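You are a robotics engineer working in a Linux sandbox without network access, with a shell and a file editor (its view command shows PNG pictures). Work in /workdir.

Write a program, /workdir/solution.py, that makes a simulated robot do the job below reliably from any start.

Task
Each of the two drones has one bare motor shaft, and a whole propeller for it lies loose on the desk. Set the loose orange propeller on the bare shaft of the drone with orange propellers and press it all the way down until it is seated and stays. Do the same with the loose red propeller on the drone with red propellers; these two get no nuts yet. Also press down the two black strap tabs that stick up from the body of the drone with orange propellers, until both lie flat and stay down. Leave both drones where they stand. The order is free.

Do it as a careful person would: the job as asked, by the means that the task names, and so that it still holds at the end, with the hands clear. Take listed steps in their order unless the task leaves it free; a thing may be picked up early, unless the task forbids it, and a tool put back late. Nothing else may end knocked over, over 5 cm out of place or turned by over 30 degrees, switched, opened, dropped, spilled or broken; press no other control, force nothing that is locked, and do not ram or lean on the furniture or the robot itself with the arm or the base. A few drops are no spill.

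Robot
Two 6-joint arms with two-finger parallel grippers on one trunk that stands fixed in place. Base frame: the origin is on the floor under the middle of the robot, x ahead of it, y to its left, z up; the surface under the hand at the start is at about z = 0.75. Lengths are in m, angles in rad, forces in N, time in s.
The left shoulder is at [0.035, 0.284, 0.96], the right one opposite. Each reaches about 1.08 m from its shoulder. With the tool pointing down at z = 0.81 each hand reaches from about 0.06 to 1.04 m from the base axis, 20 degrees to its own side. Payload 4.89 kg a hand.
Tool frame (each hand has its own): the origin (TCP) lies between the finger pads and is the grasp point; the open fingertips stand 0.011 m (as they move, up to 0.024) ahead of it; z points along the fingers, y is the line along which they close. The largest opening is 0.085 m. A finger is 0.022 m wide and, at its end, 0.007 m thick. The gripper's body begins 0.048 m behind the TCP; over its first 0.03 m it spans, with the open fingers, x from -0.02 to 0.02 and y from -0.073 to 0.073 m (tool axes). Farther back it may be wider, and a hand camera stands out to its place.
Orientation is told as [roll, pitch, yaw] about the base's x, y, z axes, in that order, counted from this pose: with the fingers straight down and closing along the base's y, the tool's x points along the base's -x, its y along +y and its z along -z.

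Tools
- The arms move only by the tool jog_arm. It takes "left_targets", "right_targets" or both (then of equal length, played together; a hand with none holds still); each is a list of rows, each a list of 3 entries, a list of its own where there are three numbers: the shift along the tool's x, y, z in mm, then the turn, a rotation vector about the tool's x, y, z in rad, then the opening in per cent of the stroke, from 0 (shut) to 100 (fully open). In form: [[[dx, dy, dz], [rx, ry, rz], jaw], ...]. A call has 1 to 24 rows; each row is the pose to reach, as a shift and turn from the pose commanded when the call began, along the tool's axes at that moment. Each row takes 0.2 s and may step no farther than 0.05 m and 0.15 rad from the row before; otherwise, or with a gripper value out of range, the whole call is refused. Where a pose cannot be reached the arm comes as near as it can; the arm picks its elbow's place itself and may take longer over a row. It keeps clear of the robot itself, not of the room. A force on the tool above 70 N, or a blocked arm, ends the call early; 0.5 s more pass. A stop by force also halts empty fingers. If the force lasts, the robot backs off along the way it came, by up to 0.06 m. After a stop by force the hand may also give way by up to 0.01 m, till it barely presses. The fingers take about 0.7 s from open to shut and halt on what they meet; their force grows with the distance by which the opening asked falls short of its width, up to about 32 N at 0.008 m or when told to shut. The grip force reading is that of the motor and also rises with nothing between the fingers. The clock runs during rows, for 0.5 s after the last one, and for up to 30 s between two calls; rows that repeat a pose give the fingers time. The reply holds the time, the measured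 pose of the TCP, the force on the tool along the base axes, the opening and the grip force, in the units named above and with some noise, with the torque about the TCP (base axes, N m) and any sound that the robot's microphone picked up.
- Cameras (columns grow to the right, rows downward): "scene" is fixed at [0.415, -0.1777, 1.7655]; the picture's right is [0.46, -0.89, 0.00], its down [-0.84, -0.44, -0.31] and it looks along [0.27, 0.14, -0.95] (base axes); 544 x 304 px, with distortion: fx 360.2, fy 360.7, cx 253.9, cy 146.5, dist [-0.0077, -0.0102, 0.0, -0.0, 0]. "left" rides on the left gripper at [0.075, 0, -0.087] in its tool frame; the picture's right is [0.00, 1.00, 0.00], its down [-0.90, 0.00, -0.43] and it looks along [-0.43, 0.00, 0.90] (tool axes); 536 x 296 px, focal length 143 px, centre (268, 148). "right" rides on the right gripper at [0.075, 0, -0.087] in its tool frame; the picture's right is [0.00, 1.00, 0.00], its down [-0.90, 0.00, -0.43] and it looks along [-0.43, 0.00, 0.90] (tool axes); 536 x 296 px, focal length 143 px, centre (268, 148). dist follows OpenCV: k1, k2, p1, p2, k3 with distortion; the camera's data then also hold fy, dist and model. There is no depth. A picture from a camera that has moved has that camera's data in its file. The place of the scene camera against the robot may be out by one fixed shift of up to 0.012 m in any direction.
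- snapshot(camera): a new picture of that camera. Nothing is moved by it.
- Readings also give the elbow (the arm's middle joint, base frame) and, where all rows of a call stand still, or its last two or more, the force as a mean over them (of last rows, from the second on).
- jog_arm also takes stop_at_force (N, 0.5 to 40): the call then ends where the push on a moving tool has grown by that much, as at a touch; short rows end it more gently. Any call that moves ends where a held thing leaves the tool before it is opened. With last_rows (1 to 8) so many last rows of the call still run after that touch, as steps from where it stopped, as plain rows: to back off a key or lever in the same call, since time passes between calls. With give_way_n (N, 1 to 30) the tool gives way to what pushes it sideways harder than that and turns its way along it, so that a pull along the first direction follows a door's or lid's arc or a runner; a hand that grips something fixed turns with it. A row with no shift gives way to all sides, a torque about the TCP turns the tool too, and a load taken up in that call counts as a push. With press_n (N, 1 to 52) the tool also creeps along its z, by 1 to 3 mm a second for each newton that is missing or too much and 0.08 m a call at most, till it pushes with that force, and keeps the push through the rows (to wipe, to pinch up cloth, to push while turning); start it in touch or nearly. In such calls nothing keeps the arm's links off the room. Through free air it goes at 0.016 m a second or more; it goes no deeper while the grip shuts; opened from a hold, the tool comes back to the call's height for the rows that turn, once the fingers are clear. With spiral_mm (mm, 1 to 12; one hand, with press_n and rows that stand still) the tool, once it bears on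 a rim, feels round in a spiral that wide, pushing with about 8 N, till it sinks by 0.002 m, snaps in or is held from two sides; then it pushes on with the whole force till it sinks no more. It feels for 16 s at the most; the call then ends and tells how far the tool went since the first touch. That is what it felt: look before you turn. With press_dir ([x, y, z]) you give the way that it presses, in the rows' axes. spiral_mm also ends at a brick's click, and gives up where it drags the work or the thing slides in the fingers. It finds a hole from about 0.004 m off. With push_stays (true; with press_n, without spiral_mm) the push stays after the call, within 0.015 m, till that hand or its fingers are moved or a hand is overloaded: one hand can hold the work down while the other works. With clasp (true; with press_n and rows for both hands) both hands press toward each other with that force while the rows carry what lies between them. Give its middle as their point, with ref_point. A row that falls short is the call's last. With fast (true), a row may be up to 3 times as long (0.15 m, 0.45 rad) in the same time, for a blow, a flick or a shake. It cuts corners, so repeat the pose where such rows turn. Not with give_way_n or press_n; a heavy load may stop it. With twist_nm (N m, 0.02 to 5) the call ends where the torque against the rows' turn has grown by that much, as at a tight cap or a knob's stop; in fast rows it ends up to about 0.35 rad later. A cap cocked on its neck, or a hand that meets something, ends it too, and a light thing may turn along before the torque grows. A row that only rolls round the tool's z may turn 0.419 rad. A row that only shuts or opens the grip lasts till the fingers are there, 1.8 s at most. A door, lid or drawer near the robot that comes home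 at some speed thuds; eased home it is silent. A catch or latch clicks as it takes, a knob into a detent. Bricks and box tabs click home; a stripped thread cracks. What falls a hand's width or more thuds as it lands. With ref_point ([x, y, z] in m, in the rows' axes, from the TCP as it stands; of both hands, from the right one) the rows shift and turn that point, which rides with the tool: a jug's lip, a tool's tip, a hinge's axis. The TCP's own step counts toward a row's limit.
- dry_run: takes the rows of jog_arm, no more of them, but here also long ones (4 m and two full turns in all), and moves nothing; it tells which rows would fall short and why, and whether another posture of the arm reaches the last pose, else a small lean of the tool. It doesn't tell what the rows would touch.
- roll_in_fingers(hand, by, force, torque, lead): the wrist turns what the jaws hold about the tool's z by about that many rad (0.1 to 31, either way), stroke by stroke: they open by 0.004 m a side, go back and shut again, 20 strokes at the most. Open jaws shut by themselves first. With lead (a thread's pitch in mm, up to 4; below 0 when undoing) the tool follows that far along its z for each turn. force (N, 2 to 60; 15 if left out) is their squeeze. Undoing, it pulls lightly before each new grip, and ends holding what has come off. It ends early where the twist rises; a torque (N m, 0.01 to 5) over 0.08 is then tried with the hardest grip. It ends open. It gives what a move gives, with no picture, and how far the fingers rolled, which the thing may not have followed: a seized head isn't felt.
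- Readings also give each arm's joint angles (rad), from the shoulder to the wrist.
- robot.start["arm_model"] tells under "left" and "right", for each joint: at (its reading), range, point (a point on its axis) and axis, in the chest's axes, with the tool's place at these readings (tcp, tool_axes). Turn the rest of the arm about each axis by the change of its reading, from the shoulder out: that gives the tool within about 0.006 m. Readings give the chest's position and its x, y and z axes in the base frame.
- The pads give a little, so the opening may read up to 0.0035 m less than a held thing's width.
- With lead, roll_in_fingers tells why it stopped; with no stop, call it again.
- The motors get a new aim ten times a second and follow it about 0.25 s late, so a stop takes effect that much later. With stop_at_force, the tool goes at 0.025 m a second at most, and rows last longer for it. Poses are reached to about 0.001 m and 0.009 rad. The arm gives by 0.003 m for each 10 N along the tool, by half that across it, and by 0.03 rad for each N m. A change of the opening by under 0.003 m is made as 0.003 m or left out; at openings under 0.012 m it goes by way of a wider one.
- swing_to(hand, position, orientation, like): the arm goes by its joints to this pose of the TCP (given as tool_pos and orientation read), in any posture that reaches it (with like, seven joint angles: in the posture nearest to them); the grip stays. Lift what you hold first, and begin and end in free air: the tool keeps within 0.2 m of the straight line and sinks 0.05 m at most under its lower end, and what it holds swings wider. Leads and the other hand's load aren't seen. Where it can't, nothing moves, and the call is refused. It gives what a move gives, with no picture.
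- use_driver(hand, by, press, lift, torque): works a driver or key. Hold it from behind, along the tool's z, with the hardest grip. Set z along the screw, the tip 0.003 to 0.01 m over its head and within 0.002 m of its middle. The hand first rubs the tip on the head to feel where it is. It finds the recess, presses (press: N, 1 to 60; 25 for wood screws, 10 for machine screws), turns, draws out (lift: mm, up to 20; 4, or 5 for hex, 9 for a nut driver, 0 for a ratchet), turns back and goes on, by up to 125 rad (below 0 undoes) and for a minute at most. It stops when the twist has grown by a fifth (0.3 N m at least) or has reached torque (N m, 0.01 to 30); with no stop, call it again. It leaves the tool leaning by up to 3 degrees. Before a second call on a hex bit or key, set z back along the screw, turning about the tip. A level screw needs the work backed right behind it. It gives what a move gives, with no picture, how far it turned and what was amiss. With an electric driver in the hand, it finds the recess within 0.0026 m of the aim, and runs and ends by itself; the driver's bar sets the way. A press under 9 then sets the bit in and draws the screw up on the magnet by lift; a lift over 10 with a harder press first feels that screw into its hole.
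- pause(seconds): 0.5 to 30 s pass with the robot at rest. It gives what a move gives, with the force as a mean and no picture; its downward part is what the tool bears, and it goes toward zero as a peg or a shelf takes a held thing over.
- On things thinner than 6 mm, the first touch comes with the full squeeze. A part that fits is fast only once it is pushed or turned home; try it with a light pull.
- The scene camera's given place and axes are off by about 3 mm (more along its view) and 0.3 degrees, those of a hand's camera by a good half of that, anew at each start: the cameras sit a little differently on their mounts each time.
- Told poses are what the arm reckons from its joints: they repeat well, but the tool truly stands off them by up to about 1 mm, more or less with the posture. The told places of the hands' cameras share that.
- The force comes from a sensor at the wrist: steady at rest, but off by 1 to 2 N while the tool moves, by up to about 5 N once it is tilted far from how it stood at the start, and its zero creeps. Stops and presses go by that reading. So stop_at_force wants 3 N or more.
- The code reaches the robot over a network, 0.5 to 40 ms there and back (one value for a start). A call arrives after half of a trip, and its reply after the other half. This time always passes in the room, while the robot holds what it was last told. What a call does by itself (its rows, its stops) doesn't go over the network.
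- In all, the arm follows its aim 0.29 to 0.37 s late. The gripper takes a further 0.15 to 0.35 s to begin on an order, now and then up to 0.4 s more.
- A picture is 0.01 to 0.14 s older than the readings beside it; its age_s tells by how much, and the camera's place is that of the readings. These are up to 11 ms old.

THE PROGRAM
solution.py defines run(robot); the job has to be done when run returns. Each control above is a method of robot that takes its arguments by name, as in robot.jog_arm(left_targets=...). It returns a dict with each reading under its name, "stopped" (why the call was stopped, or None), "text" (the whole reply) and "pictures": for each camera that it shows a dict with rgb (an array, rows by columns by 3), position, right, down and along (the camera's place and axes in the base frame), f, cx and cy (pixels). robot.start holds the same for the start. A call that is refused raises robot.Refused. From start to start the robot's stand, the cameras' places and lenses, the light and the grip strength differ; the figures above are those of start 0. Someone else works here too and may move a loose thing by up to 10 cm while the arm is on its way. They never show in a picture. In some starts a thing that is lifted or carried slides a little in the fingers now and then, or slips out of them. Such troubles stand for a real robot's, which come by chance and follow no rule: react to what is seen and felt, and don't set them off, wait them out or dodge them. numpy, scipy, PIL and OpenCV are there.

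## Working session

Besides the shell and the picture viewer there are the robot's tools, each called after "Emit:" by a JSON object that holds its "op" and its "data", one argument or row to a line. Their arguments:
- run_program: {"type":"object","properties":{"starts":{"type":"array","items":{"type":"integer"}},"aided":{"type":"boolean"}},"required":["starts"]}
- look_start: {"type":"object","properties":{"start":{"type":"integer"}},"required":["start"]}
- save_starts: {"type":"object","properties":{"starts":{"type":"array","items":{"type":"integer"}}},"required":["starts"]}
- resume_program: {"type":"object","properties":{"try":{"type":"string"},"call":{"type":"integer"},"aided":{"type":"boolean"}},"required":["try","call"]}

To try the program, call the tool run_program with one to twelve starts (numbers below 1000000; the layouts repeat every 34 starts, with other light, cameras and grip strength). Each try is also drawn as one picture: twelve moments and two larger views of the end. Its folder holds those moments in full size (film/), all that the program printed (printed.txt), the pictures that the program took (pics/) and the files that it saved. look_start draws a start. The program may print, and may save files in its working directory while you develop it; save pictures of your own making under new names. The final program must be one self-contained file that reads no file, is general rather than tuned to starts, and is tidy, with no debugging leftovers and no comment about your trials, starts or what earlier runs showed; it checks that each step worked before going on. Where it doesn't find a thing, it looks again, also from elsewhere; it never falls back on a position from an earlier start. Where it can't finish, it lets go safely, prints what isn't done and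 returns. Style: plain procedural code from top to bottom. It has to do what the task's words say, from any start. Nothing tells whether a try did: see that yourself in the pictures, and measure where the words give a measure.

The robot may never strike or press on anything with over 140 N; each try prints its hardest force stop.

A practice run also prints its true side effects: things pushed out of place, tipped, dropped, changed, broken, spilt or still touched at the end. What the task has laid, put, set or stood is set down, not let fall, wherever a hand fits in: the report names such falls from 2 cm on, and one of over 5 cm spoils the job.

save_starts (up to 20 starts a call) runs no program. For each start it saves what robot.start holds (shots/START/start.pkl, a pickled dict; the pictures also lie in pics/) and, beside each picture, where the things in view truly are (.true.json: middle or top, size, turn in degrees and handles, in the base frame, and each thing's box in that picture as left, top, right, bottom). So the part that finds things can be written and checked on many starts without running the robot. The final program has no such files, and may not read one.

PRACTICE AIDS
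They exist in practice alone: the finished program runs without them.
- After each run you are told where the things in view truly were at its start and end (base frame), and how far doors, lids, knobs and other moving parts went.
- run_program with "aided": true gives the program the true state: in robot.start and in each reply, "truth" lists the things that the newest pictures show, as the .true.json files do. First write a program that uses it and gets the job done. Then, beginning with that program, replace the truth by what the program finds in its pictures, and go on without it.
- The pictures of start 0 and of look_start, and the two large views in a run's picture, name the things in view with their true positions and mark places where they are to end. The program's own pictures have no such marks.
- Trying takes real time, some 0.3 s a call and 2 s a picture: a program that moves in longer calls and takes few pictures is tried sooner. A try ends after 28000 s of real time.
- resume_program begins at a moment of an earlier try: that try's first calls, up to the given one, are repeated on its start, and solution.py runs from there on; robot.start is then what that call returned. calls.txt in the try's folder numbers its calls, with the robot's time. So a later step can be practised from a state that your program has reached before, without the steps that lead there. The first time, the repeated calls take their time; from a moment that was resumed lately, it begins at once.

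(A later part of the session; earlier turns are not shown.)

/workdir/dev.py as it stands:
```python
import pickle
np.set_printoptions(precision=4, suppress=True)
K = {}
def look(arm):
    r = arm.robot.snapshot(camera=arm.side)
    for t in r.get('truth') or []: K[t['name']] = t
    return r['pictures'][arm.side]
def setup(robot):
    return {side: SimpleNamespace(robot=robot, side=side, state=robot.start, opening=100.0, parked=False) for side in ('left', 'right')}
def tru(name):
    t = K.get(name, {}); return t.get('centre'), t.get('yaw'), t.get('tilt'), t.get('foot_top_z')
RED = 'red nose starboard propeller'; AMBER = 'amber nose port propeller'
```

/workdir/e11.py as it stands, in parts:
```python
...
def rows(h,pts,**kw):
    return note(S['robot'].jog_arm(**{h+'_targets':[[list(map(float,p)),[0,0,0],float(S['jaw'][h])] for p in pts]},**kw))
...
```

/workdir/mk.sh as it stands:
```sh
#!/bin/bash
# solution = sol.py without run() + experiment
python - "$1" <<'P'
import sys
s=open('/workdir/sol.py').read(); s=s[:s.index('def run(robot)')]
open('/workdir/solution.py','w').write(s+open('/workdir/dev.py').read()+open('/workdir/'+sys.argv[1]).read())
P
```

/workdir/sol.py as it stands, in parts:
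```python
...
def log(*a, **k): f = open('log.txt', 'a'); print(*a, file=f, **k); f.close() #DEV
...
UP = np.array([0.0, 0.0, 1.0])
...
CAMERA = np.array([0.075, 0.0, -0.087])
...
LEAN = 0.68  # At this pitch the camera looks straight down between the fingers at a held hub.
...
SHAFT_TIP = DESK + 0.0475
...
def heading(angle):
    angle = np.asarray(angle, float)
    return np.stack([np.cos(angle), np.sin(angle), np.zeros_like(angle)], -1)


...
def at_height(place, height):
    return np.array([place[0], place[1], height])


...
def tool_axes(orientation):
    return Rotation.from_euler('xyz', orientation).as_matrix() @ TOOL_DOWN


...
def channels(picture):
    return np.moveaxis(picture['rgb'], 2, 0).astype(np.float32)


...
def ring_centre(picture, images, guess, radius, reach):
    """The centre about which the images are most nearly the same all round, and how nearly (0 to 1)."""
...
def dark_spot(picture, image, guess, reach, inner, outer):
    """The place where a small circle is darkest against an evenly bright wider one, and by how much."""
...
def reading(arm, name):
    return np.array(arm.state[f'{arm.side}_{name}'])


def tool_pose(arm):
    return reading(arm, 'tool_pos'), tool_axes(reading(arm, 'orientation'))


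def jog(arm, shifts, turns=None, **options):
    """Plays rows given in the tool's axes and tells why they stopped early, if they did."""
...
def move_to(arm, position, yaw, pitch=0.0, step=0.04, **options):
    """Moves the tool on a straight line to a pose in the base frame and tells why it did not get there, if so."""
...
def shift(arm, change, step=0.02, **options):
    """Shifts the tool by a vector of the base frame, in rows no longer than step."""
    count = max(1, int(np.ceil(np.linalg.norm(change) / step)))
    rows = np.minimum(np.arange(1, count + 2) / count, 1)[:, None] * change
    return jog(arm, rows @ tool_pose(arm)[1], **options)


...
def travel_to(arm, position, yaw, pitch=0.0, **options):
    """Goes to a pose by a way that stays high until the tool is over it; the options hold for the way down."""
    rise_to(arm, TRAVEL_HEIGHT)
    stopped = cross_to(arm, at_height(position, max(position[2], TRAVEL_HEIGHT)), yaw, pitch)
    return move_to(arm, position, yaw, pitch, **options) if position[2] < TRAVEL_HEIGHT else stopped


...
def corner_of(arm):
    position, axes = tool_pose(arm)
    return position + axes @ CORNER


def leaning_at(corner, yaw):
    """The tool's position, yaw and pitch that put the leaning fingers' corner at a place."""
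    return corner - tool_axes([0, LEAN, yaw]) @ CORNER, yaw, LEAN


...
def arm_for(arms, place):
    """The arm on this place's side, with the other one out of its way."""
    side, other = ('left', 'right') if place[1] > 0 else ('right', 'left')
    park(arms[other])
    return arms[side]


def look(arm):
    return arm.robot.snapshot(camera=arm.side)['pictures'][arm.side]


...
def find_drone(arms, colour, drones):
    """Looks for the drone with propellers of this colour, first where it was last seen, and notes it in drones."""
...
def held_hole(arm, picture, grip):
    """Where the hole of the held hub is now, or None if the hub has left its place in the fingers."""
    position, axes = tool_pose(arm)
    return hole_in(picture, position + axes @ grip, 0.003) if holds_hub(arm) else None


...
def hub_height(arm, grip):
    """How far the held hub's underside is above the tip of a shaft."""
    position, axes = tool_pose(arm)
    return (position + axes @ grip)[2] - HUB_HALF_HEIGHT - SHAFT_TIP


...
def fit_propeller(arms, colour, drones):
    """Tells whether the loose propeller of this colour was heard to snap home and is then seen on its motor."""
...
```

```bash
cd /workdir && for d in runs/051_start*; do echo == $d; grep -E "^P|STOP|press " $d/log.txt | cut -c1-130; done
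```

```text
== runs/051_start23
P right bias 0.5 radius 0.6 depth 2.2 1.5 2.1 False [-1.4 -0.4  1. ] [-1.3 -1.  -0.6] None
P right bias 0.5 radius 1.0 depth 2.1 2.6 2.7 False [-0.7 -0.5  0.4] [-0.9 -0.5  0.9] None
P right bias 0.8 radius 0.6 depth 2.5 2.4 2.5 False [-1.3 -0.7  1. ] [-0.8 -0.4  0.8] None
P right bias 0.8 radius 1.0 depth 2.7 2.3 2.9 False [-0.9 -0.3  0.5] [-1.4 -0.9  1.1] None
P right bias 0.5 radius 0.6 depth 2.8 2.7 2.7 False [-1.2 -1.   1. ] [-1.2 -0.6  0.5] None
P right bias 0.5 direct
P right bias 0.8 radius 0.6 depth 2.9 2.6 2.9 False [-1.  -0.5  0.6] [-1.3 -0.2  0.3] None
P right bias 0.8 direct
P right bias 0.5 direct
P right bias 0.5 radius 1.0 depth 2.8 2.5 2.8 False [-1.  -1.1  0.8] [-1.7 -1.8  1.3] None
P right bias 0.8 radius 0.6 depth 2.6 2.5 2.7 False [-0.7 -0.5  0.9] [-1.4 -1.2  0.9] None
P right bias 0.8 radius 1.0 depth 2.9 2.6 3.0 False [-1.1 -0.4  0.8] [-1.9 -1.4  1.3] None
P right bias 0.5 radius 0.6 depth 2.6 2.5 2.7 False [-1.  -1.   1.1] [-1.  -0.8  1.3] None
P right bias 0.5 radius 1.0 depth 2.8 2.4 2.9 False [-1.1 -0.7  1.1] [-1.9 -1.   1.3] None
P right bias 0.8 radius 0.6 depth 2.8 2.7 2.8 False [-1.  -0.7  0.9] [-0.7 -0.7  1. ] None
P right bias 0.8 radius 1.0 depth 2.9 2.7 2.9 False [-1.3 -0.7  1.4] [-2.2 -1.8  1.2] None
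P right bias 0.5 direct
P right bias 0.5 radius 1.0 depth 3.2 3.7 10.0 True [-1.4 -0.6  0.7] [-0.7 -0.5 -0.9] [0.  0.2]
P right bias 0.8 radius 0.6 depth 3.0 3.1 3.1 False [-1.5 -0.6  0.8] [-1.6 -2.2  1.2] None
P right bias 0.8 radius 1.0 depth 3.0 3.3 9.9 True [-1.  -0.8  0.7] [-1.1 -0.3 -0.9] [-0.   0.2]
P right bias 0.5 radius 0.6 depth 3.1 3.1 3.1 False [-1.5 -0.5  1.4] [-1.3 -0.4  0.6] None
P right bias 0.5 radius 1.0 depth 3.3 3.4 9.6 True [-1.  -0.8  1.1] [-1.3 -0.9 -1.1] [ 0.  -0.2]
P right bias 0.8 radius 0.6 depth 3.4 3.0 3.5 False [-0.8 -0.8  0.7] [-1.3 -1.   1.2] None
P right bias 0.8 radius 1.0 depth 3.3 3.1 3.3 False [-1.4 -0.6  0.9] [-1.4 -0.5  1.1] None
P right bias 0.5 direct
P right bias 0.5 direct
P right bias 0.8 radius 0.6 depth 3.2 2.8 3.2 False [-1.1 -0.4  0.8] [-1.8 -1.4  1. ] None
P right bias 0.8 direct
P right bias 0.5 direct
P right bias 0.5 direct
  press 20 corner -16.2 True 0.0132
P left bias 0.5 radius 0.6 depth 1.6 1.6 1.6 False [ 0.1 -1.2  1.1] [ 0.4 -1.2  0.8] None
P left bias 0.5 radius 1.0 depth 2.0 1.8 10.0 True [-0.2 -1.1  0.6] [ 0.3 -1.8  0.4] [ 0.1 -0.1]
P left bias 0.8 radius 0.6 depth 1.6 1.5 9.5 True [ 0.3 -1.9  1.2] [ 0.2 -1.3  0.8] [-0.2 -0. ]
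P left bias 0.8 radius 1.0 depth 1.7 1.7 1.7 False [-0.3 -1.1  1.5] [ 0.1 -0.8  0.6] None
P left bias 0.5 radius 0.6 depth 1.7 1.7 10.4 True [ 0.7 -0.7  1.4] [ 0.6 -2.1  0.3] [ 0.  -0.1]
P left bias 0.5 direct
P left bias 0.8 radius 0.6 depth 1.5 1.5 1.5 False [ 0.2 -0.7  1.8] [ 0.4 -1.1  0.8] None
P left bias 0.8 direct
P left bias 0.5 direct
P left bias 0.5 radius 1.0 depth 1.6 1.6 10.1 True [-0.3 -1.3  1.4] [-0.2 -1.7  1.2] [-0.1 -0.1]
P left bias 0.8 radius 0.6 depth 1.6 1.5 1.6 False [-0.1 -1.7  1.8] [-0.2 -1.1  0.7] None
P left bias 0.8 radius 1.0 depth 1.6 1.4 1.4 False [-0.1 -1.4  1.1] [-0.2 -1.5  0.6] None
P left bias 0.5 direct
P left bias 0.5 radius 1.0 depth 1.6 1.5 1.6 False [-0.1 -0.7  1.7] [-0.2 -1.3  0.9] None
P left bias 0.8 direct
  press 20 corner -17.6 True 0.0136
== runs/051_start36
P right bias 0.5 radius 0.6 depth 2.1 3.1 10.0 True [2.8 0.1 1.7] [2.7 0.8 0.1] [0.2 0.2]
P right bias 0.5 direct
P right bias 0.8 direct
P right bias 0.8 radius 1.0 depth 2.1 2.0 2.3 False [2.6 0.3 1.6] [ 1.5 -0.3  1.5] None
P right bias 0.5 radius 0.6 depth 2.3 2.5 2.4 False [2.8 0.4 1.9] [2.2 0.2 1.8] None
P right bias 0.5 radius 1.0 depth 2.2 2.5 2.6 False [2.6 0.  1.9] [2.5 0.2 1.6] None
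P right bias 0.8 radius 0.6 depth 2.7 2.5 2.7 False [2.9 0.5 1.6] [2.6 0.7 1.7] None
P right bias 0.8 radius 1.0 depth 2.8 2.7 2.9 False [2.4 0.1 1.8] [2.5 0.2 1.6] None
P right bias 0.5 radius 0.6 depth 2.7 2.8 2.8 False [2.4 0.4 1.5] [2.5 0.4 1.8] None
P right bias 0.5 radius 1.0 depth 2.0 2.0 2.7 False [2.2 0.2 0.5] [ 2.3 -0.1 -0.1] None
P right bias 0.8 radius 0.6 depth 2.8 2.7 2.8 False [2.6 0.4 1.7] [ 2.2 -0.3  1.9] None
P right bias 0.8 radius 1.0 depth 2.8 2.8 2.7 False [2.5 0.2 2.2] [ 2.6 -0.1  1.6] None
P right bias 0.5 radius 0.6 depth 2.6 2.7 2.8 False [2.4 0.4 1.9] [ 2.4 -0.2  1.6] None
P right bias 0.5 radius 1.0 depth 2.6 2.9 2.8 False [2.9 0.  2. ] [ 2.3 -0.1  1.7] None
P right bias 0.8 radius 0.6 depth 3.0 2.8 3.3 False [2.5 0.  1.6] [ 2.4 -0.2  1. ] None
P right bias 0.8 radius 1.0 depth 7.7 7.9 10.5 True [ 2.7 -0.1  1.3] [ 2.5 -0.3 -0.1] [ 0.2 -0.3]
  press 20 corner -19.0 False 0.0134
  press 30 corner -19.7 False 0.0134
P left bias 0.5 radius 0.6 depth 1.5 1.5 1.5 False [ 1.4 -0.3  1.6] [ 1.6 -0.4  0.7] None
P left bias 0.5 radius 1.0 depth 1.4 1.3 1.4 False [ 1.7 -0.6  2.3] [ 1.1 -0.5  1.1] None
P left bias 0.8 radius 0.6 depth 1.4 1.6 10.4 True [ 1.3 -0.2  1.4] [ 1.  -0.2  1. ] [-0.   0.1]
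P left bias 0.8 radius 1.0 depth 1.6 1.8 10.0 True [ 1.9 -0.5  1.8] [ 1.1 -0.9  1. ] [ 0.  -0.3]
P left bias 0.5 radius 0.6 depth 1.6 1.8 10.4 True [ 1.6 -0.2  0.8] [ 1.5 -0.7 -0.1] [ 0.2 -0.3]
P left bias 0.5 radius 1.0 depth 1.5 1.7 10.1 True [ 1.3 -0.5  1.8] [ 1.9 -0.7  1. ] [ 0.2 -0.2]
P left bias 0.8 radius 0.6 depth 1.4 1.4 1.4 False [ 2.  -0.1  1.3] [ 1.9 -0.4  0.9] None
P left bias 0.8 radius 1.0 depth 1.6 1.7 9.9 True [ 2.1 -0.5  1.5] [ 1.3 -0.4  0.7] [-0.1  0. ]
P left bias 0.5 direct
P left bias 0.5 radius 1.0 depth 1.4 1.4 1.5 False [ 1.6 -0.3  1.5] [ 1.8 -0.4  0.7] None
P left bias 0.8 radius 0.6 depth 1.5 1.6 1.7 False [ 2.1 -0.6  1.2] [ 1.7 -0.8  0.6] None
P left bias 0.8 radius 1.0 depth 1.6 1.5 1.6 False [ 2.1 -0.7  1. ] [ 1.8 -0.5  0.9] None
P left bias 0.5 direct
P left bias 0.5 radius 1.0 depth 1.6 1.6 1.7 False [ 2.  -0.5  1.3] [ 1.7 -0.6  0.9] None
P left bias 0.8 radius 0.6 depth 1.5 1.5 1.5 False [ 1.9 -0.2  1.3] [1.6 0.1 0.6] None
P left bias 0.8 radius 1.0 depth 1.6 1.7 10.0 True [1.9 0.  1.5] [ 1.8 -0.8  0.6] [ 0.1 -0.1]
  press 20 corner -17.2 True 0.0134
```

```bash
cd /workdir && grep -n -A14 "press 30" runs/051_start36/log.txt | cut -c1-150; grep -n -i -E "snap|click|press_n" runs/051_start36/calls.txt | cut -c1-200 | head; python - <<'E'
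import cv2,numpy as np,glob
fs=sorted(glob.glob('runs/051_start36/pics/*_right.png'))
print([f[-13:-10] for f in fs[-12:]])
E
```

```text
97:  press 30 corner -19.7 False 0.0134
98-  drone [ 0.8206 -0.1258  0.0262] [-0.07  0.99  0.99  0.61]
99-  colour 0.168 (3, 21, 3)
100-  tab nose -13.572273
101-  tab tail 7.955002
102-  colour 0.191 (21, 3)
103-  colour 0.105 (21, 3)
104-  colour 0.011 (21, 3)
105-  candidates [([0.727, -0.204, 0.431], np.float32(0.97), 'orange'), ([0.773, -0.113, 1.428], np.float32(0.3), 'orange'), ([0.887, -0.698, 0.108], 
106-  colour 0.191 (21, 3)
107-  tilted [ 0.722 -0.251  0.756] 80 0.47 0
108-  tilted [ 0.728 -0.207  0.762] 8 0.77 3
109-  propeller orange [ 0.728 -0.207  0.762  0.102 -0.097  0.396]
110-  blade [ 0.722 -0.255  0.757] taken 0.7815 0.0093 [-3.3 -1.5  9.8] 22.9
111-  set down [ 0.744  -0.43    0.7904] 0.0016 : the force on the t
3:3 5.2 s snapshot
5:5 6.9 s snapshot
7:7 8.6 s snapshot
10:10 15.1 s snapshot
13:13 21.7 s snapshot
15:15 23.4 s snapshot
18:18 28.2 s snapshot
22:22 36.7 s snapshot
24:24 39.6 s snapshot
28:28 45.4 s snapshot
['192', '194', '196', '201', '209', '211', '213', '215', '217', '219', '222', '224']
```

```bash
cd /workdir && sed -n 88,97p runs/051_start36/log.txt | cut -c1-150; python - <<'E'
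import cv2,numpy as np,glob
fs=sorted(glob.glob('runs/051_start36/pics/*_right.png'))
fs=[f for f in fs if 178<int(f[-13:-10])<210]
print([f[-13:-10] for f in fs])
ims=[cv2.resize(cv2.imread(f)[130:230,218:318],None,fx=2.4,fy=2.4,interpolation=cv2.INTER_CUBIC) for f in fs[-10:]]
while len(ims)<10: ims.append(ims[0]*0)
cv2.imwrite('view/a.png',np.vstack([np.hstack(ims[:5]),np.hstack(ims[5:])]))
E
```

```text
  hole [ 739.5 -210.7  808.7] [-0.3  0.2] 0.36 0.95
    hand [179.96 266.81] 0.0134    bore [-0.44 -0.18] 0.11 z 7.2
    hand [179.6  266.92] 0.0134    bore [ 1.13 -1.38] 0.14 z 4.7
  hole [ 740.3 -211.5  804.3] [0.  0.2] 0.39 0.96
    hand [179.95 267.06] 0.0134    bore [-0.36 -0.73] 0.2 z 2.8
  hole [ 738.9 -212.5  791. ] [ 0.1 -0.1] 0.21 0.95
    hand [179.99 266.8 ] 0.0134    bore [ 0.2  -0.27] 0.38 z -10.5
P right bias 0.8 radius 1.0 depth 7.7 7.9 10.5 True [ 2.7 -0.1  1.3] [ 2.5 -0.3 -0.1] [ 0.2 -0.3]
  press 20 corner -19.0 False 0.0134
  press 30 corner -19.7 False 0.0134
['182', '184', '186', '192', '194', '196', '201', '209']
```

View /workdir/view/a.png

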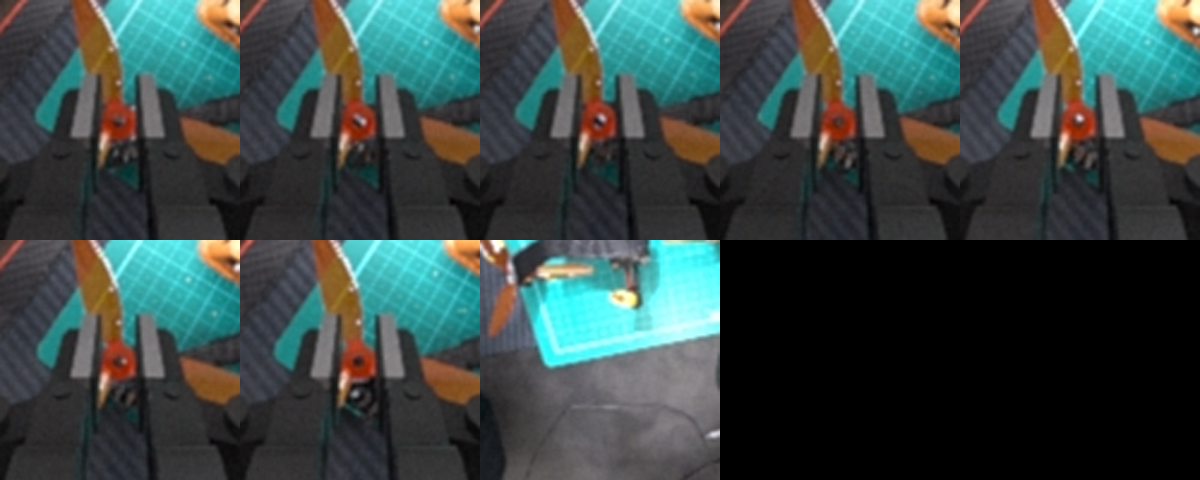

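```bash
cd /workdir && cat > e39.py <<'E'
DATA = []
_sight = sight_shaft
LAST = {}
def sight_shaft(arm, guess, yaw):
    LAST['tip'] = _sight(arm, guess, yaw); LAST['yaw'] = yaw; return LAST['tip']
def hub_at(arm, grip):
    p, a = tool_pose(arm); return p + a @ grip
def thread_onto(arm, grip):
    shaft = LAST['tip']; yaw = LAST['yaw']; ahead = heading(yaw); first = shaft
    for k in range(13):
        mode = 'open' if k == 0 else ['shift', 'swing'][k % 2]; wpic = None; score = 0
        if mode == 'shift':
            move_to(arm, shaft - 0.017 * ahead + 0.011 * UP - tool_axes([0, LEAN, yaw]) @ grip, yaw, LEAN)
        if mode == 'swing':
            move_to(arm, shaft + 0.15 * UP - tool_axes([0, LEAN + 0.125, yaw]) @ CAMERA, yaw, LEAN + 0.125)
        if k:
            wpic = look(arm); wh = hub_at(arm, grip)
            shaft, score = ring_centre(wpic, [40 * np.log(channels(wpic) + 15).mean(0)], shaft, 0.0035, 0.0025)
            move_to(arm, shaft + 0.011 * UP - tool_axes([0, LEAN, yaw]) @ grip, yaw, LEAN)
        pic = look(arm); hole = held_hole(arm, pic, grip)
        if hole is None: return False
        p, a = tool_pose(arm); grip = a.T @ (hole - p)
        bore, contrast = dark_spot(pic, np.log(channels(pic)[0] + 15), at_height(hole, SHAFT_TIP), 0.0015, 0.0005, 0.0018)
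        shift(arm, shaft + 0.0065 * UP - hub_at(arm, grip), 0.005)
        step = at_height(shaft - hub_at(arm, grip), 0)
        depths = np.arange(0.0012, hub_height(arm, grip) + 0.0105, 0.0012)
        stopped = jog(arm, (step - depths[:, None] * UP) @ tool_pose(arm)[1], stop_at_force=3)
        hit = (not stopped) or hub_height(arm, grip) < -0.008
        end = hub_at(arm, grip); R = np.array([ahead, np.cross(UP, ahead)])
        apic = look(arm) if hit else None
        log('P', arm.side, mode.ljust(5), int(hit), 'depth %4.1f score %.2f' % (-1000 * hub_height(arm, grip), score), 'moved', np.round(1000 * R @ (shaft - first), 1), 'bore-tip', np.round(1000 * R @ (bore - shaft), 1), '%.2f' % contrast, 'end', np.round(1000 * R @ (end - shaft), 1))
        DATA.append(dict(side=arm.side, mode=mode, wpic=wpic, pic=pic, apic=apic, hole=hole, shaft=shaft, hit=hit, end=end, yaw=yaw, bore=bore, contrast=contrast))
        pickle.dump(DATA, open('win.pkl', 'wb'))
        if hit and k > 10: return True
        shift(arm, (0.007 - hub_height(arm, grip)) * UP, 0.002)
    return False
ATTEMPTS = 1
def run(robot):
    arms = setup(robot); drones = {}
    find_drone(arms, 'orange', drones); find_drone(arms, 'red', drones)
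    for colour in ('orange', 'red'): fit_propeller(arms, colour, drones)
E
./mk.sh e39.py
```

```text
(no output)
```

Emit:
{"op": "run_program", "data": {
  "starts": [36,23,27],
  "aided": true
}}

```text
start 36: the program ran to its end; ended at 299 s after 246 calls; force stops 0; side effects: none; picture: runs/052_start36/film.png
truly, at the start (base frame, m): amber drone nose port motor middle [0.745, -0.205, 0.776], turned to -0.0 degrees (shut 0.0, open 360.0); red drone nose starboard motor middle [0.765, 0.209, 0.776], turned to 0.0 degrees (shut 0.0, open 360.0); amber drone nose strap tab middle [0.839, -0.075, 0.808], turned to 70.0 degrees (shut 0.0, open 70.0); amber drone tail strap tab middle [0.864, -0.201, 0.817], turned to 70.0 degrees (shut 0.0, open 70.0); amber nose port propeller middle [0.75, -0.396, 0.757], turned -90.0 degrees; red nose port propeller middle [0.74, 0.019, 0.786], turned -89.0 degrees; red drone nose port motor middle [0.736, 0.031, 0.775], turned to 0.3 degrees (shut 0.0, open 360.0); red drone nose strap tab middle [0.827, 0.147, 0.796], turned to -0.0 degrees (shut 0.0, open 70.0); red drone nose battery strap middle [0.822, 0.122, 0.79], slid to -0.0 (shut -0.003, open 0.003); amber nose starboard propeller middle [0.777, -0.012, 0.788], turned -90.0 degrees; red-propeller drone middle [0.817, 0.109, 0.777], turned -99.0 degrees; amber drone nose battery strap middle [0.831, -0.13, 0.797], slid to -0.0 (shut -0.003, open 0.003); amber-propeller drone middle [0.825, -0.126, 0.777], turned -99.0 degrees; amber tail port propeller middle [0.868, -0.221, 0.788], turned -90.0 degrees; red drone tail strap tab middle [0.857, 0.065, 0.797], turned to -0.0 degrees (shut 0.0, open 70.0); red drone tail battery strap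 middle [0.861, 0.09, 0.792], slid to -0.0 (shut -0.003, open 0.003)
truly, at the end (base frame, m): amber drone nose port motor middle [0.744, -0.206, 0.774], turned to 68.2 degrees (shut 0.0, open 360.0); red drone nose starboard motor middle [0.766, 0.209, 0.776], turned to -11.3 degrees (shut 0.0, open 360.0); amber drone nose strap tab middle [0.836, -0.074, 0.809], turned to 70.0 degrees (shut 0.0, open 70.0); amber drone tail strap tab middle [0.862, -0.2, 0.819], turned to 70.0 degrees (shut 0.0, open 70.0); red nose starboard propeller middle [0.765, 0.368, 0.754], turned -92.0 degrees; tied strap bundle middle [0.88, 0.247, 0.77], turned -88.0 degrees; yellow battery plug middle [0.949, 0.424, 0.754], turned -180.0 degrees; red tail starboard propeller middle [0.895, 0.198, 0.786], turned -91.0 degrees; yellow battery red lead middle [0.951, 0.499, 0.762]; red drone nose strap tab middle [0.827, 0.147, 0.796], turned to -0.0 degrees (shut 0.0, open 70.0); red drone tail starboard motor middle [0.898, 0.186, 0.776], turned to -0.3 degrees (shut 0.0, open 360.0); neck strap middle [0.98, 0.26, 0.763], its own corners [[0.989, 0.389, 0.751], [0.92, 0.301, 0.753], [0.92, 0.301, 0.774], [0.992, 0.389, 0.772]], 36% lying open; red drone nose battery strap middle [0.822, 0.122, 0.79], slid to -0.0 (shut -0.003, open 0.003); red-propeller drone middle [0.816, 0.109, 0.777], turned -100.0 degrees; blue battery plug middle [1.039, 0.424, 0.754], turned -180.0 degrees; second speaker middle [1.078, 0.3, 0.837], turned -86.0 degrees
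truly, parts that move: amber drone nose port motor turns from 0 (shut) to 360 (open) degrees: -0 at the start, -0 to 69.3 on the way, 68.2 at the end; red drone nose starboard motor turns from 0 (shut) to 360 (open) degrees: 0 at the start, -11.3 to 0 on the way, -11.3 at the end; amber drone nose strap tab turns from 0 (shut) to 70 (open) degrees: 70 at the start, 70 to 70 on the way, 70 at the end; amber drone tail strap tab turns from 0 (shut) to 70 (open) degrees: 70 at the start, 70 to 70 on the way, 70 at the end; red drone nose port motor turns from 0 (shut) to 360 (open) degrees: 0.3 at the start, 0.3 to 0.3 on the way, 0.3 at the end; red drone nose strap tab turns from 0 (shut) to 70 (open) degrees: -0 at the start, -0 to -0 on the way, -0 at the end; red drone nose battery strap slides from -3 (shut) to 3 (open) mm: -0 at the start, -0 to -0 on the way, -0 at the end; amber drone nose battery strap slides from -3 (shut) to 3 (open) mm: -0 at the start, -0 to -0 on the way, -0 at the end

start 23: the program ran to its end; ended at 302 s after 243 calls; force stops 0; side effects: none; picture: runs/052_start23/film.png
truly, at the start (base frame, m): amber drone nose port motor middle [0.745, -0.205, 0.776], turned to -0.0 degrees (shut 0.0, open 360.0); red drone nose starboard motor middle [0.765, 0.209, 0.776], turned to 0.0 degrees (shut 0.0, open 360.0); amber drone nose strap tab middle [0.839, -0.075, 0.808], turned to 70.0 degrees (shut 0.0, open 70.0); amber drone tail strap tab middle [0.864, -0.201, 0.817], turned to 70.0 degrees (shut 0.0, open 70.0); red drone nose strap tab middle [0.827, 0.147, 0.796], turned to -0.0 degrees (shut 0.0, open 70.0); red drone nose battery strap middle [0.822, 0.122, 0.79], slid to -0.0 (shut -0.003, open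 0.003); red nose port propeller middle [0.74, 0.019, 0.786], turned -89.0 degrees; red-propeller drone middle [0.817, 0.109, 0.777], turned -99.0 degrees; red drone nose port motor middle [0.736, 0.031, 0.775], turned to 0.3 degrees (shut 0.0, open 360.0); amber nose port propeller middle [0.75, -0.396, 0.757], turned -90.0 degrees; red drone tail battery strap middle [0.861, 0.09, 0.792], slid to -0.0 (shut -0.003, open 0.003); red drone tail strap tab middle [0.857, 0.065, 0.797], turned to -0.0 degrees (shut 0.0, open 70.0); red tail starboard propeller middle [0.894, 0.199, 0.786], turned -90.0 degrees; red drone tail starboard motor middle [0.897, 0.187, 0.776], turned to -0.3 degrees (shut 0.0, open 360.0); tied strap bundle middle [0.881, 0.246, 0.77], turned -88.0 degrees; amber nose starboard propeller middle [0.777, -0.012, 0.788], turned -90.0 degrees
truly, at the end (base frame, m): amber drone nose port motor middle [0.746, -0.207, 0.774], turned to 6.8 degrees (shut 0.0, open 360.0); red drone nose starboard motor middle [0.766, 0.209, 0.776], turned to 2.9 degrees (shut 0.0, open 360.0); amber drone nose strap tab middle [0.836, -0.074, 0.809], turned to 70.0 degrees (shut 0.0, open 70.0); amber drone tail strap tab middle [0.864, -0.199, 0.819], turned to 70.0 degrees (shut 0.0, open 70.0); red nose starboard propeller middle [0.762, 0.369, 0.754], turned -91.0 degrees; tied strap bundle middle [0.881, 0.247, 0.77], turned -88.0 degrees; yellow battery plug middle [0.949, 0.424, 0.754], turned -180.0 degrees; yellow battery red lead middle [0.951, 0.499, 0.762]; red tail starboard propeller middle [0.895, 0.198, 0.786], turned -91.0 degrees; red drone nose strap tab middle [0.827, 0.147, 0.796], turned to -0.0 degrees (shut 0.0, open 70.0); red drone tail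 starboard motor middle [0.898, 0.186, 0.776], turned to -0.3 degrees (shut 0.0, open 360.0); neck strap middle [0.98, 0.26, 0.763], its own corners [[0.99, 0.388, 0.751], [0.92, 0.301, 0.753], [0.92, 0.301, 0.774], [0.992, 0.389, 0.772]], 36% lying open; red drone nose battery strap middle [0.822, 0.122, 0.79], slid to -0.0 (shut -0.003, open 0.003); red-propeller drone middle [0.816, 0.109, 0.777], turned -100.0 degrees; blue battery plug middle [1.039, 0.424, 0.754], turned -180.0 degrees; blue battery black lead middle [1.033, 0.498, 0.758]
truly, parts that move: amber drone nose port motor turns from 0 (shut) to 360 (open) degrees: -0 at the start, -0 to 9.5 on the way, 6.8 at the end; red drone nose starboard motor turns from 0 (shut) to 360 (open) degrees: 0 at the start, 0 to 2.9 on the way, 2.9 at the end; amber drone nose strap tab turns from 0 (shut) to 70 (open) degrees: 70 at the start, 70 to 70 on the way, 70 at the end; amber drone tail strap tab turns from 0 (shut) to 70 (open) degrees: 70 at the start, 70 to 70 on the way, 70 at the end; red drone nose strap tab turns from 0 (shut) to 70 (open) degrees: -0 at the start, -0 to -0 on the way, -0 at the end; red drone nose battery strap slides from -3 (shut) to 3 (open) mm: -0 at the start, -0 to -0 on the way, -0 at the end; red drone nose port motor turns from 0 (shut) to 360 (open) degrees: 0.3 at the start, -0.1 to 0.3 on the way, 0.2 at the end; red drone tail battery strap slides from -3 (shut) to 3 (open) mm: -0 at the start, -0 to -0 on the way, -0 at the end

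start 27: the program ran to its end; ended at 154 s after 117 calls; force stops 0; side effects: none; picture: runs/052_start27/film.png
truly, at the start (base frame, m): amber drone nose port motor middle [0.745, -0.205, 0.776], turned to -0.0 degrees (shut 0.0, open 360.0); red drone nose starboard motor middle [0.765, 0.209, 0.776], turned to 0.0 degrees (shut 0.0, open 360.0); amber drone nose strap tab middle [0.839, -0.075, 0.808], turned to 70.0 degrees (shut 0.0, open 70.0); amber drone tail strap tab middle [0.864, -0.201, 0.817], turned to 70.0 degrees (shut 0.0, open 70.0); amber nose port propeller middle [0.75, -0.396, 0.757], turned -90.0 degrees; drone video goggles middle [0.793, -0.592, 0.801], turned -20.0 degrees; red nose port propeller middle [0.74, 0.019, 0.786], turned -89.0 degrees; red drone nose port motor middle [0.736, 0.031, 0.775], turned to 0.3 degrees (shut 0.0, open 360.0); padded pouch middle [0.92, -0.377, 0.77]; amber tail port propeller middle [0.868, -0.221, 0.788], turned -90.0 degrees; red drone nose strap tab middle [0.827, 0.147, 0.796], turned to -0.0 degrees (shut 0.0, open 70.0); red drone nose battery strap middle [0.822, 0.122, 0.79], slid to -0.0 (shut -0.003, open 0.003); amber drone tail port motor middle [0.877, -0.228, 0.776], turned to -0.0 degrees (shut 0.0, open 360.0); red-propeller drone middle [0.817, 0.109, 0.777], turned -99.0 degrees; amber nose starboard propeller middle [0.777, -0.012, 0.788], turned -90.0 degrees; amber drone nose battery strap middle [0.831, -0.13, 0.797], slid to -0.0 (shut -0.003, open 0.003)
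truly, at the end (base frame, m): amber drone nose port motor middle [0.745, -0.207, 0.774], turned to 19.9 degrees (shut 0.0, open 360.0); red drone nose starboard motor middle [0.765, 0.209, 0.776], turned to 1.1 degrees (shut 0.0, open 360.0); amber drone nose strap tab middle [0.836, -0.074, 0.809], turned to 70.0 degrees (shut 0.0, open 70.0); amber drone tail strap tab middle [0.863, -0.2, 0.819], turned to 70.0 degrees (shut 0.0, open 70.0); red nose starboard propeller middle [0.763, 0.375, 0.754], turned -95.0 degrees; tied strap bundle middle [0.881, 0.247, 0.77], turned -88.0 degrees; yellow battery plug middle [0.949, 0.424, 0.754], turned -180.0 degrees; yellow battery black lead middle [0.943, 0.499, 0.758]; yellow battery red lead middle [0.951, 0.499, 0.762]; red tail starboard propeller middle [0.895, 0.199, 0.786], turned -90.0 degrees; red drone tail starboard motor middle [0.898, 0.187, 0.776], turned to -0.2 degrees (shut 0.0, open 360.0); red drone nose strap tab middle [0.827, 0.147, 0.796], turned to -0.0 degrees (shut 0.0, open 70.0); neck strap middle [0.98, 0.26, 0.763], its own corners [[0.989, 0.389, 0.751], [0.92, 0.301, 0.753], [0.92, 0.301, 0.774], [0.992, 0.389, 0.772]], 36% lying open; red drone nose battery strap middle [0.822, 0.122, 0.79], slid to -0.0 (shut -0.003, open 0.003); red-propeller drone middle [0.817, 0.109, 0.777], turned -100.0 degrees; yellow battery middle [0.945, 0.6, 0.768], turned -90.0 degrees
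truly, parts that move: amber drone nose port motor turns from 0 (shut) to 360 (open) degrees: -0 at the start, -0.1 to 21.7 on the way, 19.9 at the end; red drone nose starboard motor turns from 0 (shut) to 360 (open) degrees: 0 at the start, 0 to 1.1 on the way, 1.1 at the end; amber drone nose strap tab turns from 0 (shut) to 70 (open) degrees: 70 at the start, 70 to 70 on the way, 70 at the end; amber drone tail strap tab turns from 0 (shut) to 70 (open) degrees: 70 at the start, 70 to 70 on the way, 70 at the end; red drone nose port motor turns from 0 (shut) to 360 (open) degrees: 0.3 at the start, 0.3 to 0.3 on the way, 0.3 at the end; red drone nose strap tab turns from 0 (shut) to 70 (open) degrees: -0 at the start, -0 to -0 on the way, -0 at the end; red drone nose battery strap slides from -3 (shut) to 3 (open) mm: -0 at the start, -0 to -0 on the way, -0 at the end; amber drone tail port motor turns from 0 (shut) to 360 (open) degrees: -0 at the start, -0 to -0 on the way, 0 at the end
```

```bash
cd /workdir && for d in runs/052_start*; do echo == $d; grep -E "^P|STOP|press " $d/log.txt | sed -e 's/ \+/ /g' -e 's/^P //' -e 's/depth //' -e 's/score //' -e 's/moved//' -e 's/bore-tip/b/' | cut -c1-110; done
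```

```text
== runs/052_start23
right open 1 10.3 0.00  [0. 0.] b [ 0.1 -0. ] 0.50 end [-0.1 -0.2]
right swing 1 9.6 0.84  [-0.3 -0.2] b [-0. -0.1] 0.71 end [ 0.1 -0.1]
right shift 1 10.4 0.91  [0.4 0.2] b [0. 0.] 0.60 end [-0.2 -0.2]
right swing 1 10.6 0.94  [0. 0.2] b [0. 0.1] 0.62 end [-0.3 0.3]
right shift 0 1.2 0.81  [0.5 0.3] b [-0.1 -0.2] 0.55 end [-0.6 -0.3]
right swing 1 9.3 0.71  [-0. -0.6] b [-0.2 -0.4] 0.54 end [-0.3 -0.2]
right shift 0 2.1 0.92  [-0.4 -0.9] b [ 0.3 -0. ] 0.46 end [0.2 0.3]
right swing 0 2.2 0.81  [-0.2 -0.9] b [ 0.2 -0.1] 0.53 end [0.1 1.2]
right shift 1 10.9 0.94  [-0.1 -0.7] b [-0.4 -0.4] 0.57 end [-0.1 -0. ]
right swing 0 1.8 0.85  [ 0.1 -0.8] b [ 0.2 -0. ] 0.48 end [ 0.7 -0.7]
right shift 0 2.1 0.88  [ 0.3 -0.8] b [-0.2 0. ] 0.45 end [-0.1 0.4]
right swing 1 10.0 0.86  [ 0.3 -0.8] b [0.2 0. ] 0.60 end [0.2 0.2]
 press 20 corner -15.6 True 0.0136
left open 1 9.0 0.00  [0. 0.] b [ 0.1 -0. ] 0.41 end [0.4 0.1]
left swing 0 1.0 0.91  [ 0.5 -0.2] b [-0.1 -0.1] 0.44 end [-0.2 -0.3]
left shift 0 1.6 0.93  [ 0.4 -0.1] b [ 0. -0.1] 0.44 end [ 0.9 -0.1]
left swing 0 1.4 0.93  [ 0.6 -0.1] b [ 0.1 -0.2] 0.44 end [ 0.5 -0. ]
left shift 1 9.5 0.76  [ 0.7 -0. ] b [ 0. -0.1] 0.45 end [-0.1 0.2]
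left swing 1 10.3 0.93  [ 0.8 -0.1] b [-0.3 -0.1] 0.46 end [-0.1 0.1]
left shift 0 1.4 0.81  [ 1. -0.1] b [-0.3 -0.2] 0.42 end [0.3 0.8]
left swing 1 10.0 0.93  [ 0.9 -0.2] b [-0.1 0.1] 0.41 end [-0.5 -0. ]
left shift 1 9.5 0.90  [ 0.8 -0.1] b [-0.2 -0.2] 0.43 end [ 0.3 -0.1]
left swing 0 1.5 0.92  [ 0.9 -0.2] b [-0.2 -0. ] 0.44 end [-0.2 -0.1]
left shift 0 1.3 0.87  [ 1.3 -0.1] b [ 0. -0.6] 0.41 end [0. 0.2]
left swing 0 1.3 0.95  [ 1.3 -0.4] b [-0.2 0.1] 0.41 end [-0.3 -0.4]
left shift 0 1.5 0.93  [ 0.9 -0.5] b [-0. 0.2] 0.47 end [ 0.1 -0.4]
== runs/052_start27
right open 0 0.8 0.00  [0. 0.] b [ 0.1 -1.3] 0.09 end [-0.5 0.4]
right swing 0 2.1 0.81  [1. 0.1] b [-0.4 -0.4] 0.11 end [-0.5 0.4]
right shift 0 1.8 0.78  [ 1. -0.3] b [-0.4 -0.6] 0.08 end [-0.7 0.3]
right swing 0 2.6 0.88  [1. 0.1] b [ 0.6 -0.1] 0.09 end [-0.1 -0.8]
right shift 0 1.9 0.77  [ 0.7 -0.8] b [-2.4 -1.5] 0.03 end [-0.6 0.8]
right swing 0 2.7 0.61  [ 0.9 -0.9] b [-2.3 1.4] 0.05 end [ 0.6 -0.5]
 STOP stopped in row 2 (right hand): the held thing left the tool; the commanded pose is now the measured one 
left open 0 1.6 0.00  [0. 0.] b [-0.1 -0.1] 0.68 end [0.1 0.4]
left swing 1 10.3 0.91  [ 0.5 -0.1] b [-0.2 0.1] 0.57 end [-0. 0.]
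 STOP stopped in row 7 (left hand): the held thing left the tool; the commanded pose is now the measured one [
== runs/052_start36
right open 0 2.2 0.00  [0. 0.] b [ 0.1 -0.4] 0.12 end [0.4 0.4]
right swing 1 9.8 0.93  [-0.7 -0.4] b [-0.5 -0.2] 0.14 end [-0.2 -0.4]
right shift 0 2.3 0.93  [-0.9 -0.3] b [-0.1 -0.1] 0.16 end [0.1 0.4]
right swing 1 9.9 0.83  [-0.9 -0.3] b [-0.2 -0. ] 0.19 end [-0.3 0. ]
right shift 0 2.3 0.90  [-1.1 -0.2] b [ 0.1 -0.5] 0.26 end [0.2 0.2]
right swing 0 2.3 0.90  [-0.8 -0.4] b [-0.3 -0.3] 0.22 end [0.3 0.2]
right shift 1 9.8 0.89  [-1. -0.1] b [-2.3 0.9] 0.15 end [ 0.2 -0.9]
right swing 0 2.4 0.87  [-0.6 -0.5] b [-0. 0.1] 0.13 end [0.2 0.6]
right shift 0 2.4 0.71  [-1.8 0.8] b [-1. -0.4] 0.11 end [ 0.2 -0.2]
right swing 1 10.2 0.81  [-0.8 -0.4] b [-0.1 -0.4] 0.10 end [-0.2 -0.2]
right shift 1 9.6 0.88  [-1.1 -0.2] b [-0.4 -0.2] 0.13 end [-0.2 -0.1]
right swing 0 2.3 0.82  [-1.1 -0.2] b [ 0.1 -0.3] 0.13 end [-0.5 -0.3]
right shift 0 2.5 0.66  [-0.5 0.3] b [-0.3 -1.7] 0.15 end [-0.2 0. ]
left open 0 1.3 0.00  [0. 0.] b [ 0. -0.2] 0.72 end [-0.2 0.5]
left swing 0 1.7 0.94  [ 0.3 -0.2] b [-0.1 0.2] 0.70 end [ 0.6 -0.2]
left shift 0 1.5 0.90  [ 0.3 -0.1] b [-0.2 -0.2] 0.80 end [-0.2 -0.6]
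left swing 0 1.5 0.95  [ 0.6 -0.2] b [-0.1 0.1] 0.74 end [ 0.8 -0.4]
left shift 0 1.5 0.92  [0.4 0.3] b [-0.3 -0.6] 0.68 end [-0.1 0.2]
left swing 0 1.6 0.95  [ 0.5 -0.2] b [0. 0.1] 0.79 end [ 0.4 -0.9]
left shift 0 2.0 0.87  [0.7 0.2] b [-0.2 -0. ] 0.74 end [-0.3 0.4]
left swing 0 1.8 0.92  [ 0.7 -0.1] b [-0.1 -0.4] 0.73 end [0.9 0.3]
left shift 1 10.6 0.94  [0.9 0.2] b [-0.5 -0.5] 0.72 end [ 0.3 -0.1]
left swing 0 2.0 0.94  [0.8 0.1] b [-0.1 -0.2] 0.79 end [-0.1 0.1]
left shift 0 1.6 0.89  [ 0.5 -0.1] b [-0.1 0.1] 0.82 end [-0.5 -0.7]
left swing 0 1.5 0.86  [ 0.9 -0.1] b [-0.3 0.1] 0.80 end [-0.2 -0.7]
left shift 0 1.6 0.92  [ 0.5 -0.1] b [-0. -0.2] 0.78 end [ 0.1 -0.4]
```

```bash
cd /workdir && cat > e40.py <<'E'
def run(robot):
    arms = setup(robot); out = {}
    for side, place, yaw in (('left', [0.765, 0.209, 0.93], 0.6), ('right', [0.745, -0.205, 0.93], -0.95)):
        arm = arm_for(arms, place)
        for name, size, n, opts in (('2.3', 0.0023, 20, {}), ('0.5', 0.0005, 20, {}), ('1.0s', 0.001, 20, dict(stop_at_force=5)), ('0', 0.0, 6, {}), ('updown', 0.007, 20, {})):
            travel_to(arm, *leaning_at(np.array(place), yaw)); axes = tool_axes([0, LEAN, yaw]); rows = []
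            for k in range(n):
                dz = -size * ((-1) ** k if name == 'updown' else 1)
                jog(arm, np.array([dz * UP, dz * UP]) @ axes, **opts)
                rows.append(np.r_[corner_of(arm), reading(arm, 'orientation')])
            out[side, name] = np.array(rows)
    pickle.dump(out, open('noise.pkl', 'wb'))
E
./mk.sh e40.py
```

```text
(no output)
```

Emit:
{"op": "run_program", "data": {
  "starts": [36],
  "aided": true
}}

```text
start 36: the program ran to its end; ended at 201 s after 184 calls; force stops 0; side effects: none; picture: runs/053_start36/film.png
truly, at the start (base frame, m): amber drone nose port motor middle [0.745, -0.205, 0.776], turned to -0.0 degrees (shut 0.0, open 360.0); red drone nose starboard motor middle [0.765, 0.209, 0.776], turned to 0.0 degrees (shut 0.0, open 360.0); amber drone nose strap tab middle [0.839, -0.075, 0.808], turned to 70.0 degrees (shut 0.0, open 70.0); amber drone tail strap tab middle [0.864, -0.201, 0.817], turned to 70.0 degrees (shut 0.0, open 70.0); amber nose port propeller middle [0.75, -0.396, 0.757], turned -90.0 degrees; red nose port propeller middle [0.74, 0.019, 0.786], turned -89.0 degrees; red drone nose port motor middle [0.736, 0.031, 0.775], turned to 0.3 degrees (shut 0.0, open 360.0); red drone nose strap tab middle [0.827, 0.147, 0.796], turned to -0.0 degrees (shut 0.0, open 70.0); red drone nose battery strap middle [0.822, 0.122, 0.79], slid to -0.0 (shut -0.003, open 0.003); amber nose starboard propeller middle [0.777, -0.012, 0.788], turned -90.0 degrees; red-propeller drone middle [0.817, 0.109, 0.777], turned -99.0 degrees; amber drone nose battery strap middle [0.831, -0.13, 0.797], slid to -0.0 (shut -0.003, open 0.003); amber-propeller drone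 middle [0.825, -0.126, 0.777], turned -99.0 degrees; amber tail port propeller middle [0.868, -0.221, 0.788], turned -90.0 degrees; red drone tail strap tab middle [0.857, 0.065, 0.797], turned to -0.0 degrees (shut 0.0, open 70.0); red drone tail battery strap middle [0.861, 0.09, 0.792], slid to -0.0 (shut -0.003, open 0.003)
truly, at the end (base frame, m): amber drone nose port motor middle [0.745, -0.205, 0.776], turned to -0.0 degrees (shut 0.0, open 360.0); red drone nose starboard motor middle [0.765, 0.209, 0.776], turned to 0.0 degrees (shut 0.0, open 360.0); amber drone nose strap tab middle [0.839, -0.075, 0.808], turned to 70.0 degrees (shut 0.0, open 70.0); amber drone tail strap tab middle [0.864, -0.201, 0.817], turned to 70.0 degrees (shut 0.0, open 70.0); amber drone nose battery strap middle [0.831, -0.13, 0.797], slid to -0.0 (shut -0.003, open 0.003); propeller nut middle [0.877, -0.228, 0.795], turned -90.0 degrees; amber drone tail battery strap middle [0.873, -0.146, 0.797], slid to -0.0 (shut -0.003, open 0.003); amber tail port propeller middle [0.868, -0.221, 0.788], turned -90.0 degrees; amber-propeller drone middle [0.825, -0.126, 0.777], turned -99.0 degrees; amber drone tail port motor middle [0.877, -0.228, 0.776], turned to -0.0 degrees (shut 0.0, open 360.0); amber drone power wires middle [0.91, -0.14, 0.787], turned to -0.0 degrees (shut -10.0, open 10.0); desk pad middle [0.825, -0.097, 0.751], turned -89.0 degrees; amber nose starboard propeller middle [0.777, -0.012, 0.788], turned -90.0 degrees; amber drone nose starboard motor middle [0.773, -0.024, 0.776], turned to -0.1 degrees (shut 0.0, open 360.0); amber nose port propeller middle [0.75, -0.396, 0.757], turned -90.0 degrees; propeller nut middle [0.906, -0.046, 0.795], turned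 -90.0 degrees
truly, parts that move: amber drone nose port motor turns from 0 (shut) to 360 (open) degrees: -0 at the start, -0 to -0 on the way, -0 at the end; red drone nose starboard motor turns from 0 (shut) to 360 (open) degrees: 0 at the start, 0 to 0 on the way, 0 at the end; amber drone nose strap tab turns from 0 (shut) to 70 (open) degrees: 70 at the start, 70 to 70 on the way, 70 at the end; amber drone tail strap tab turns from 0 (shut) to 70 (open) degrees: 70 at the start, 70 to 70 on the way, 70 at the end; red drone nose port motor turns from 0 (shut) to 360 (open) degrees: 0.3 at the start, 0.3 to 0.3 on the way, 0.3 at the end; red drone nose strap tab turns from 0 (shut) to 70 (open) degrees: -0 at the start, -0 to -0 on the way, -0 at the end; red drone nose battery strap slides from -3 (shut) to 3 (open) mm: -0 at the start, -0 to -0 on the way, -0 at the end; amber drone nose battery strap slides from -3 (shut) to 3 (open) mm: -0 at the start, -0 to -0 on the way, -0 at the end
```

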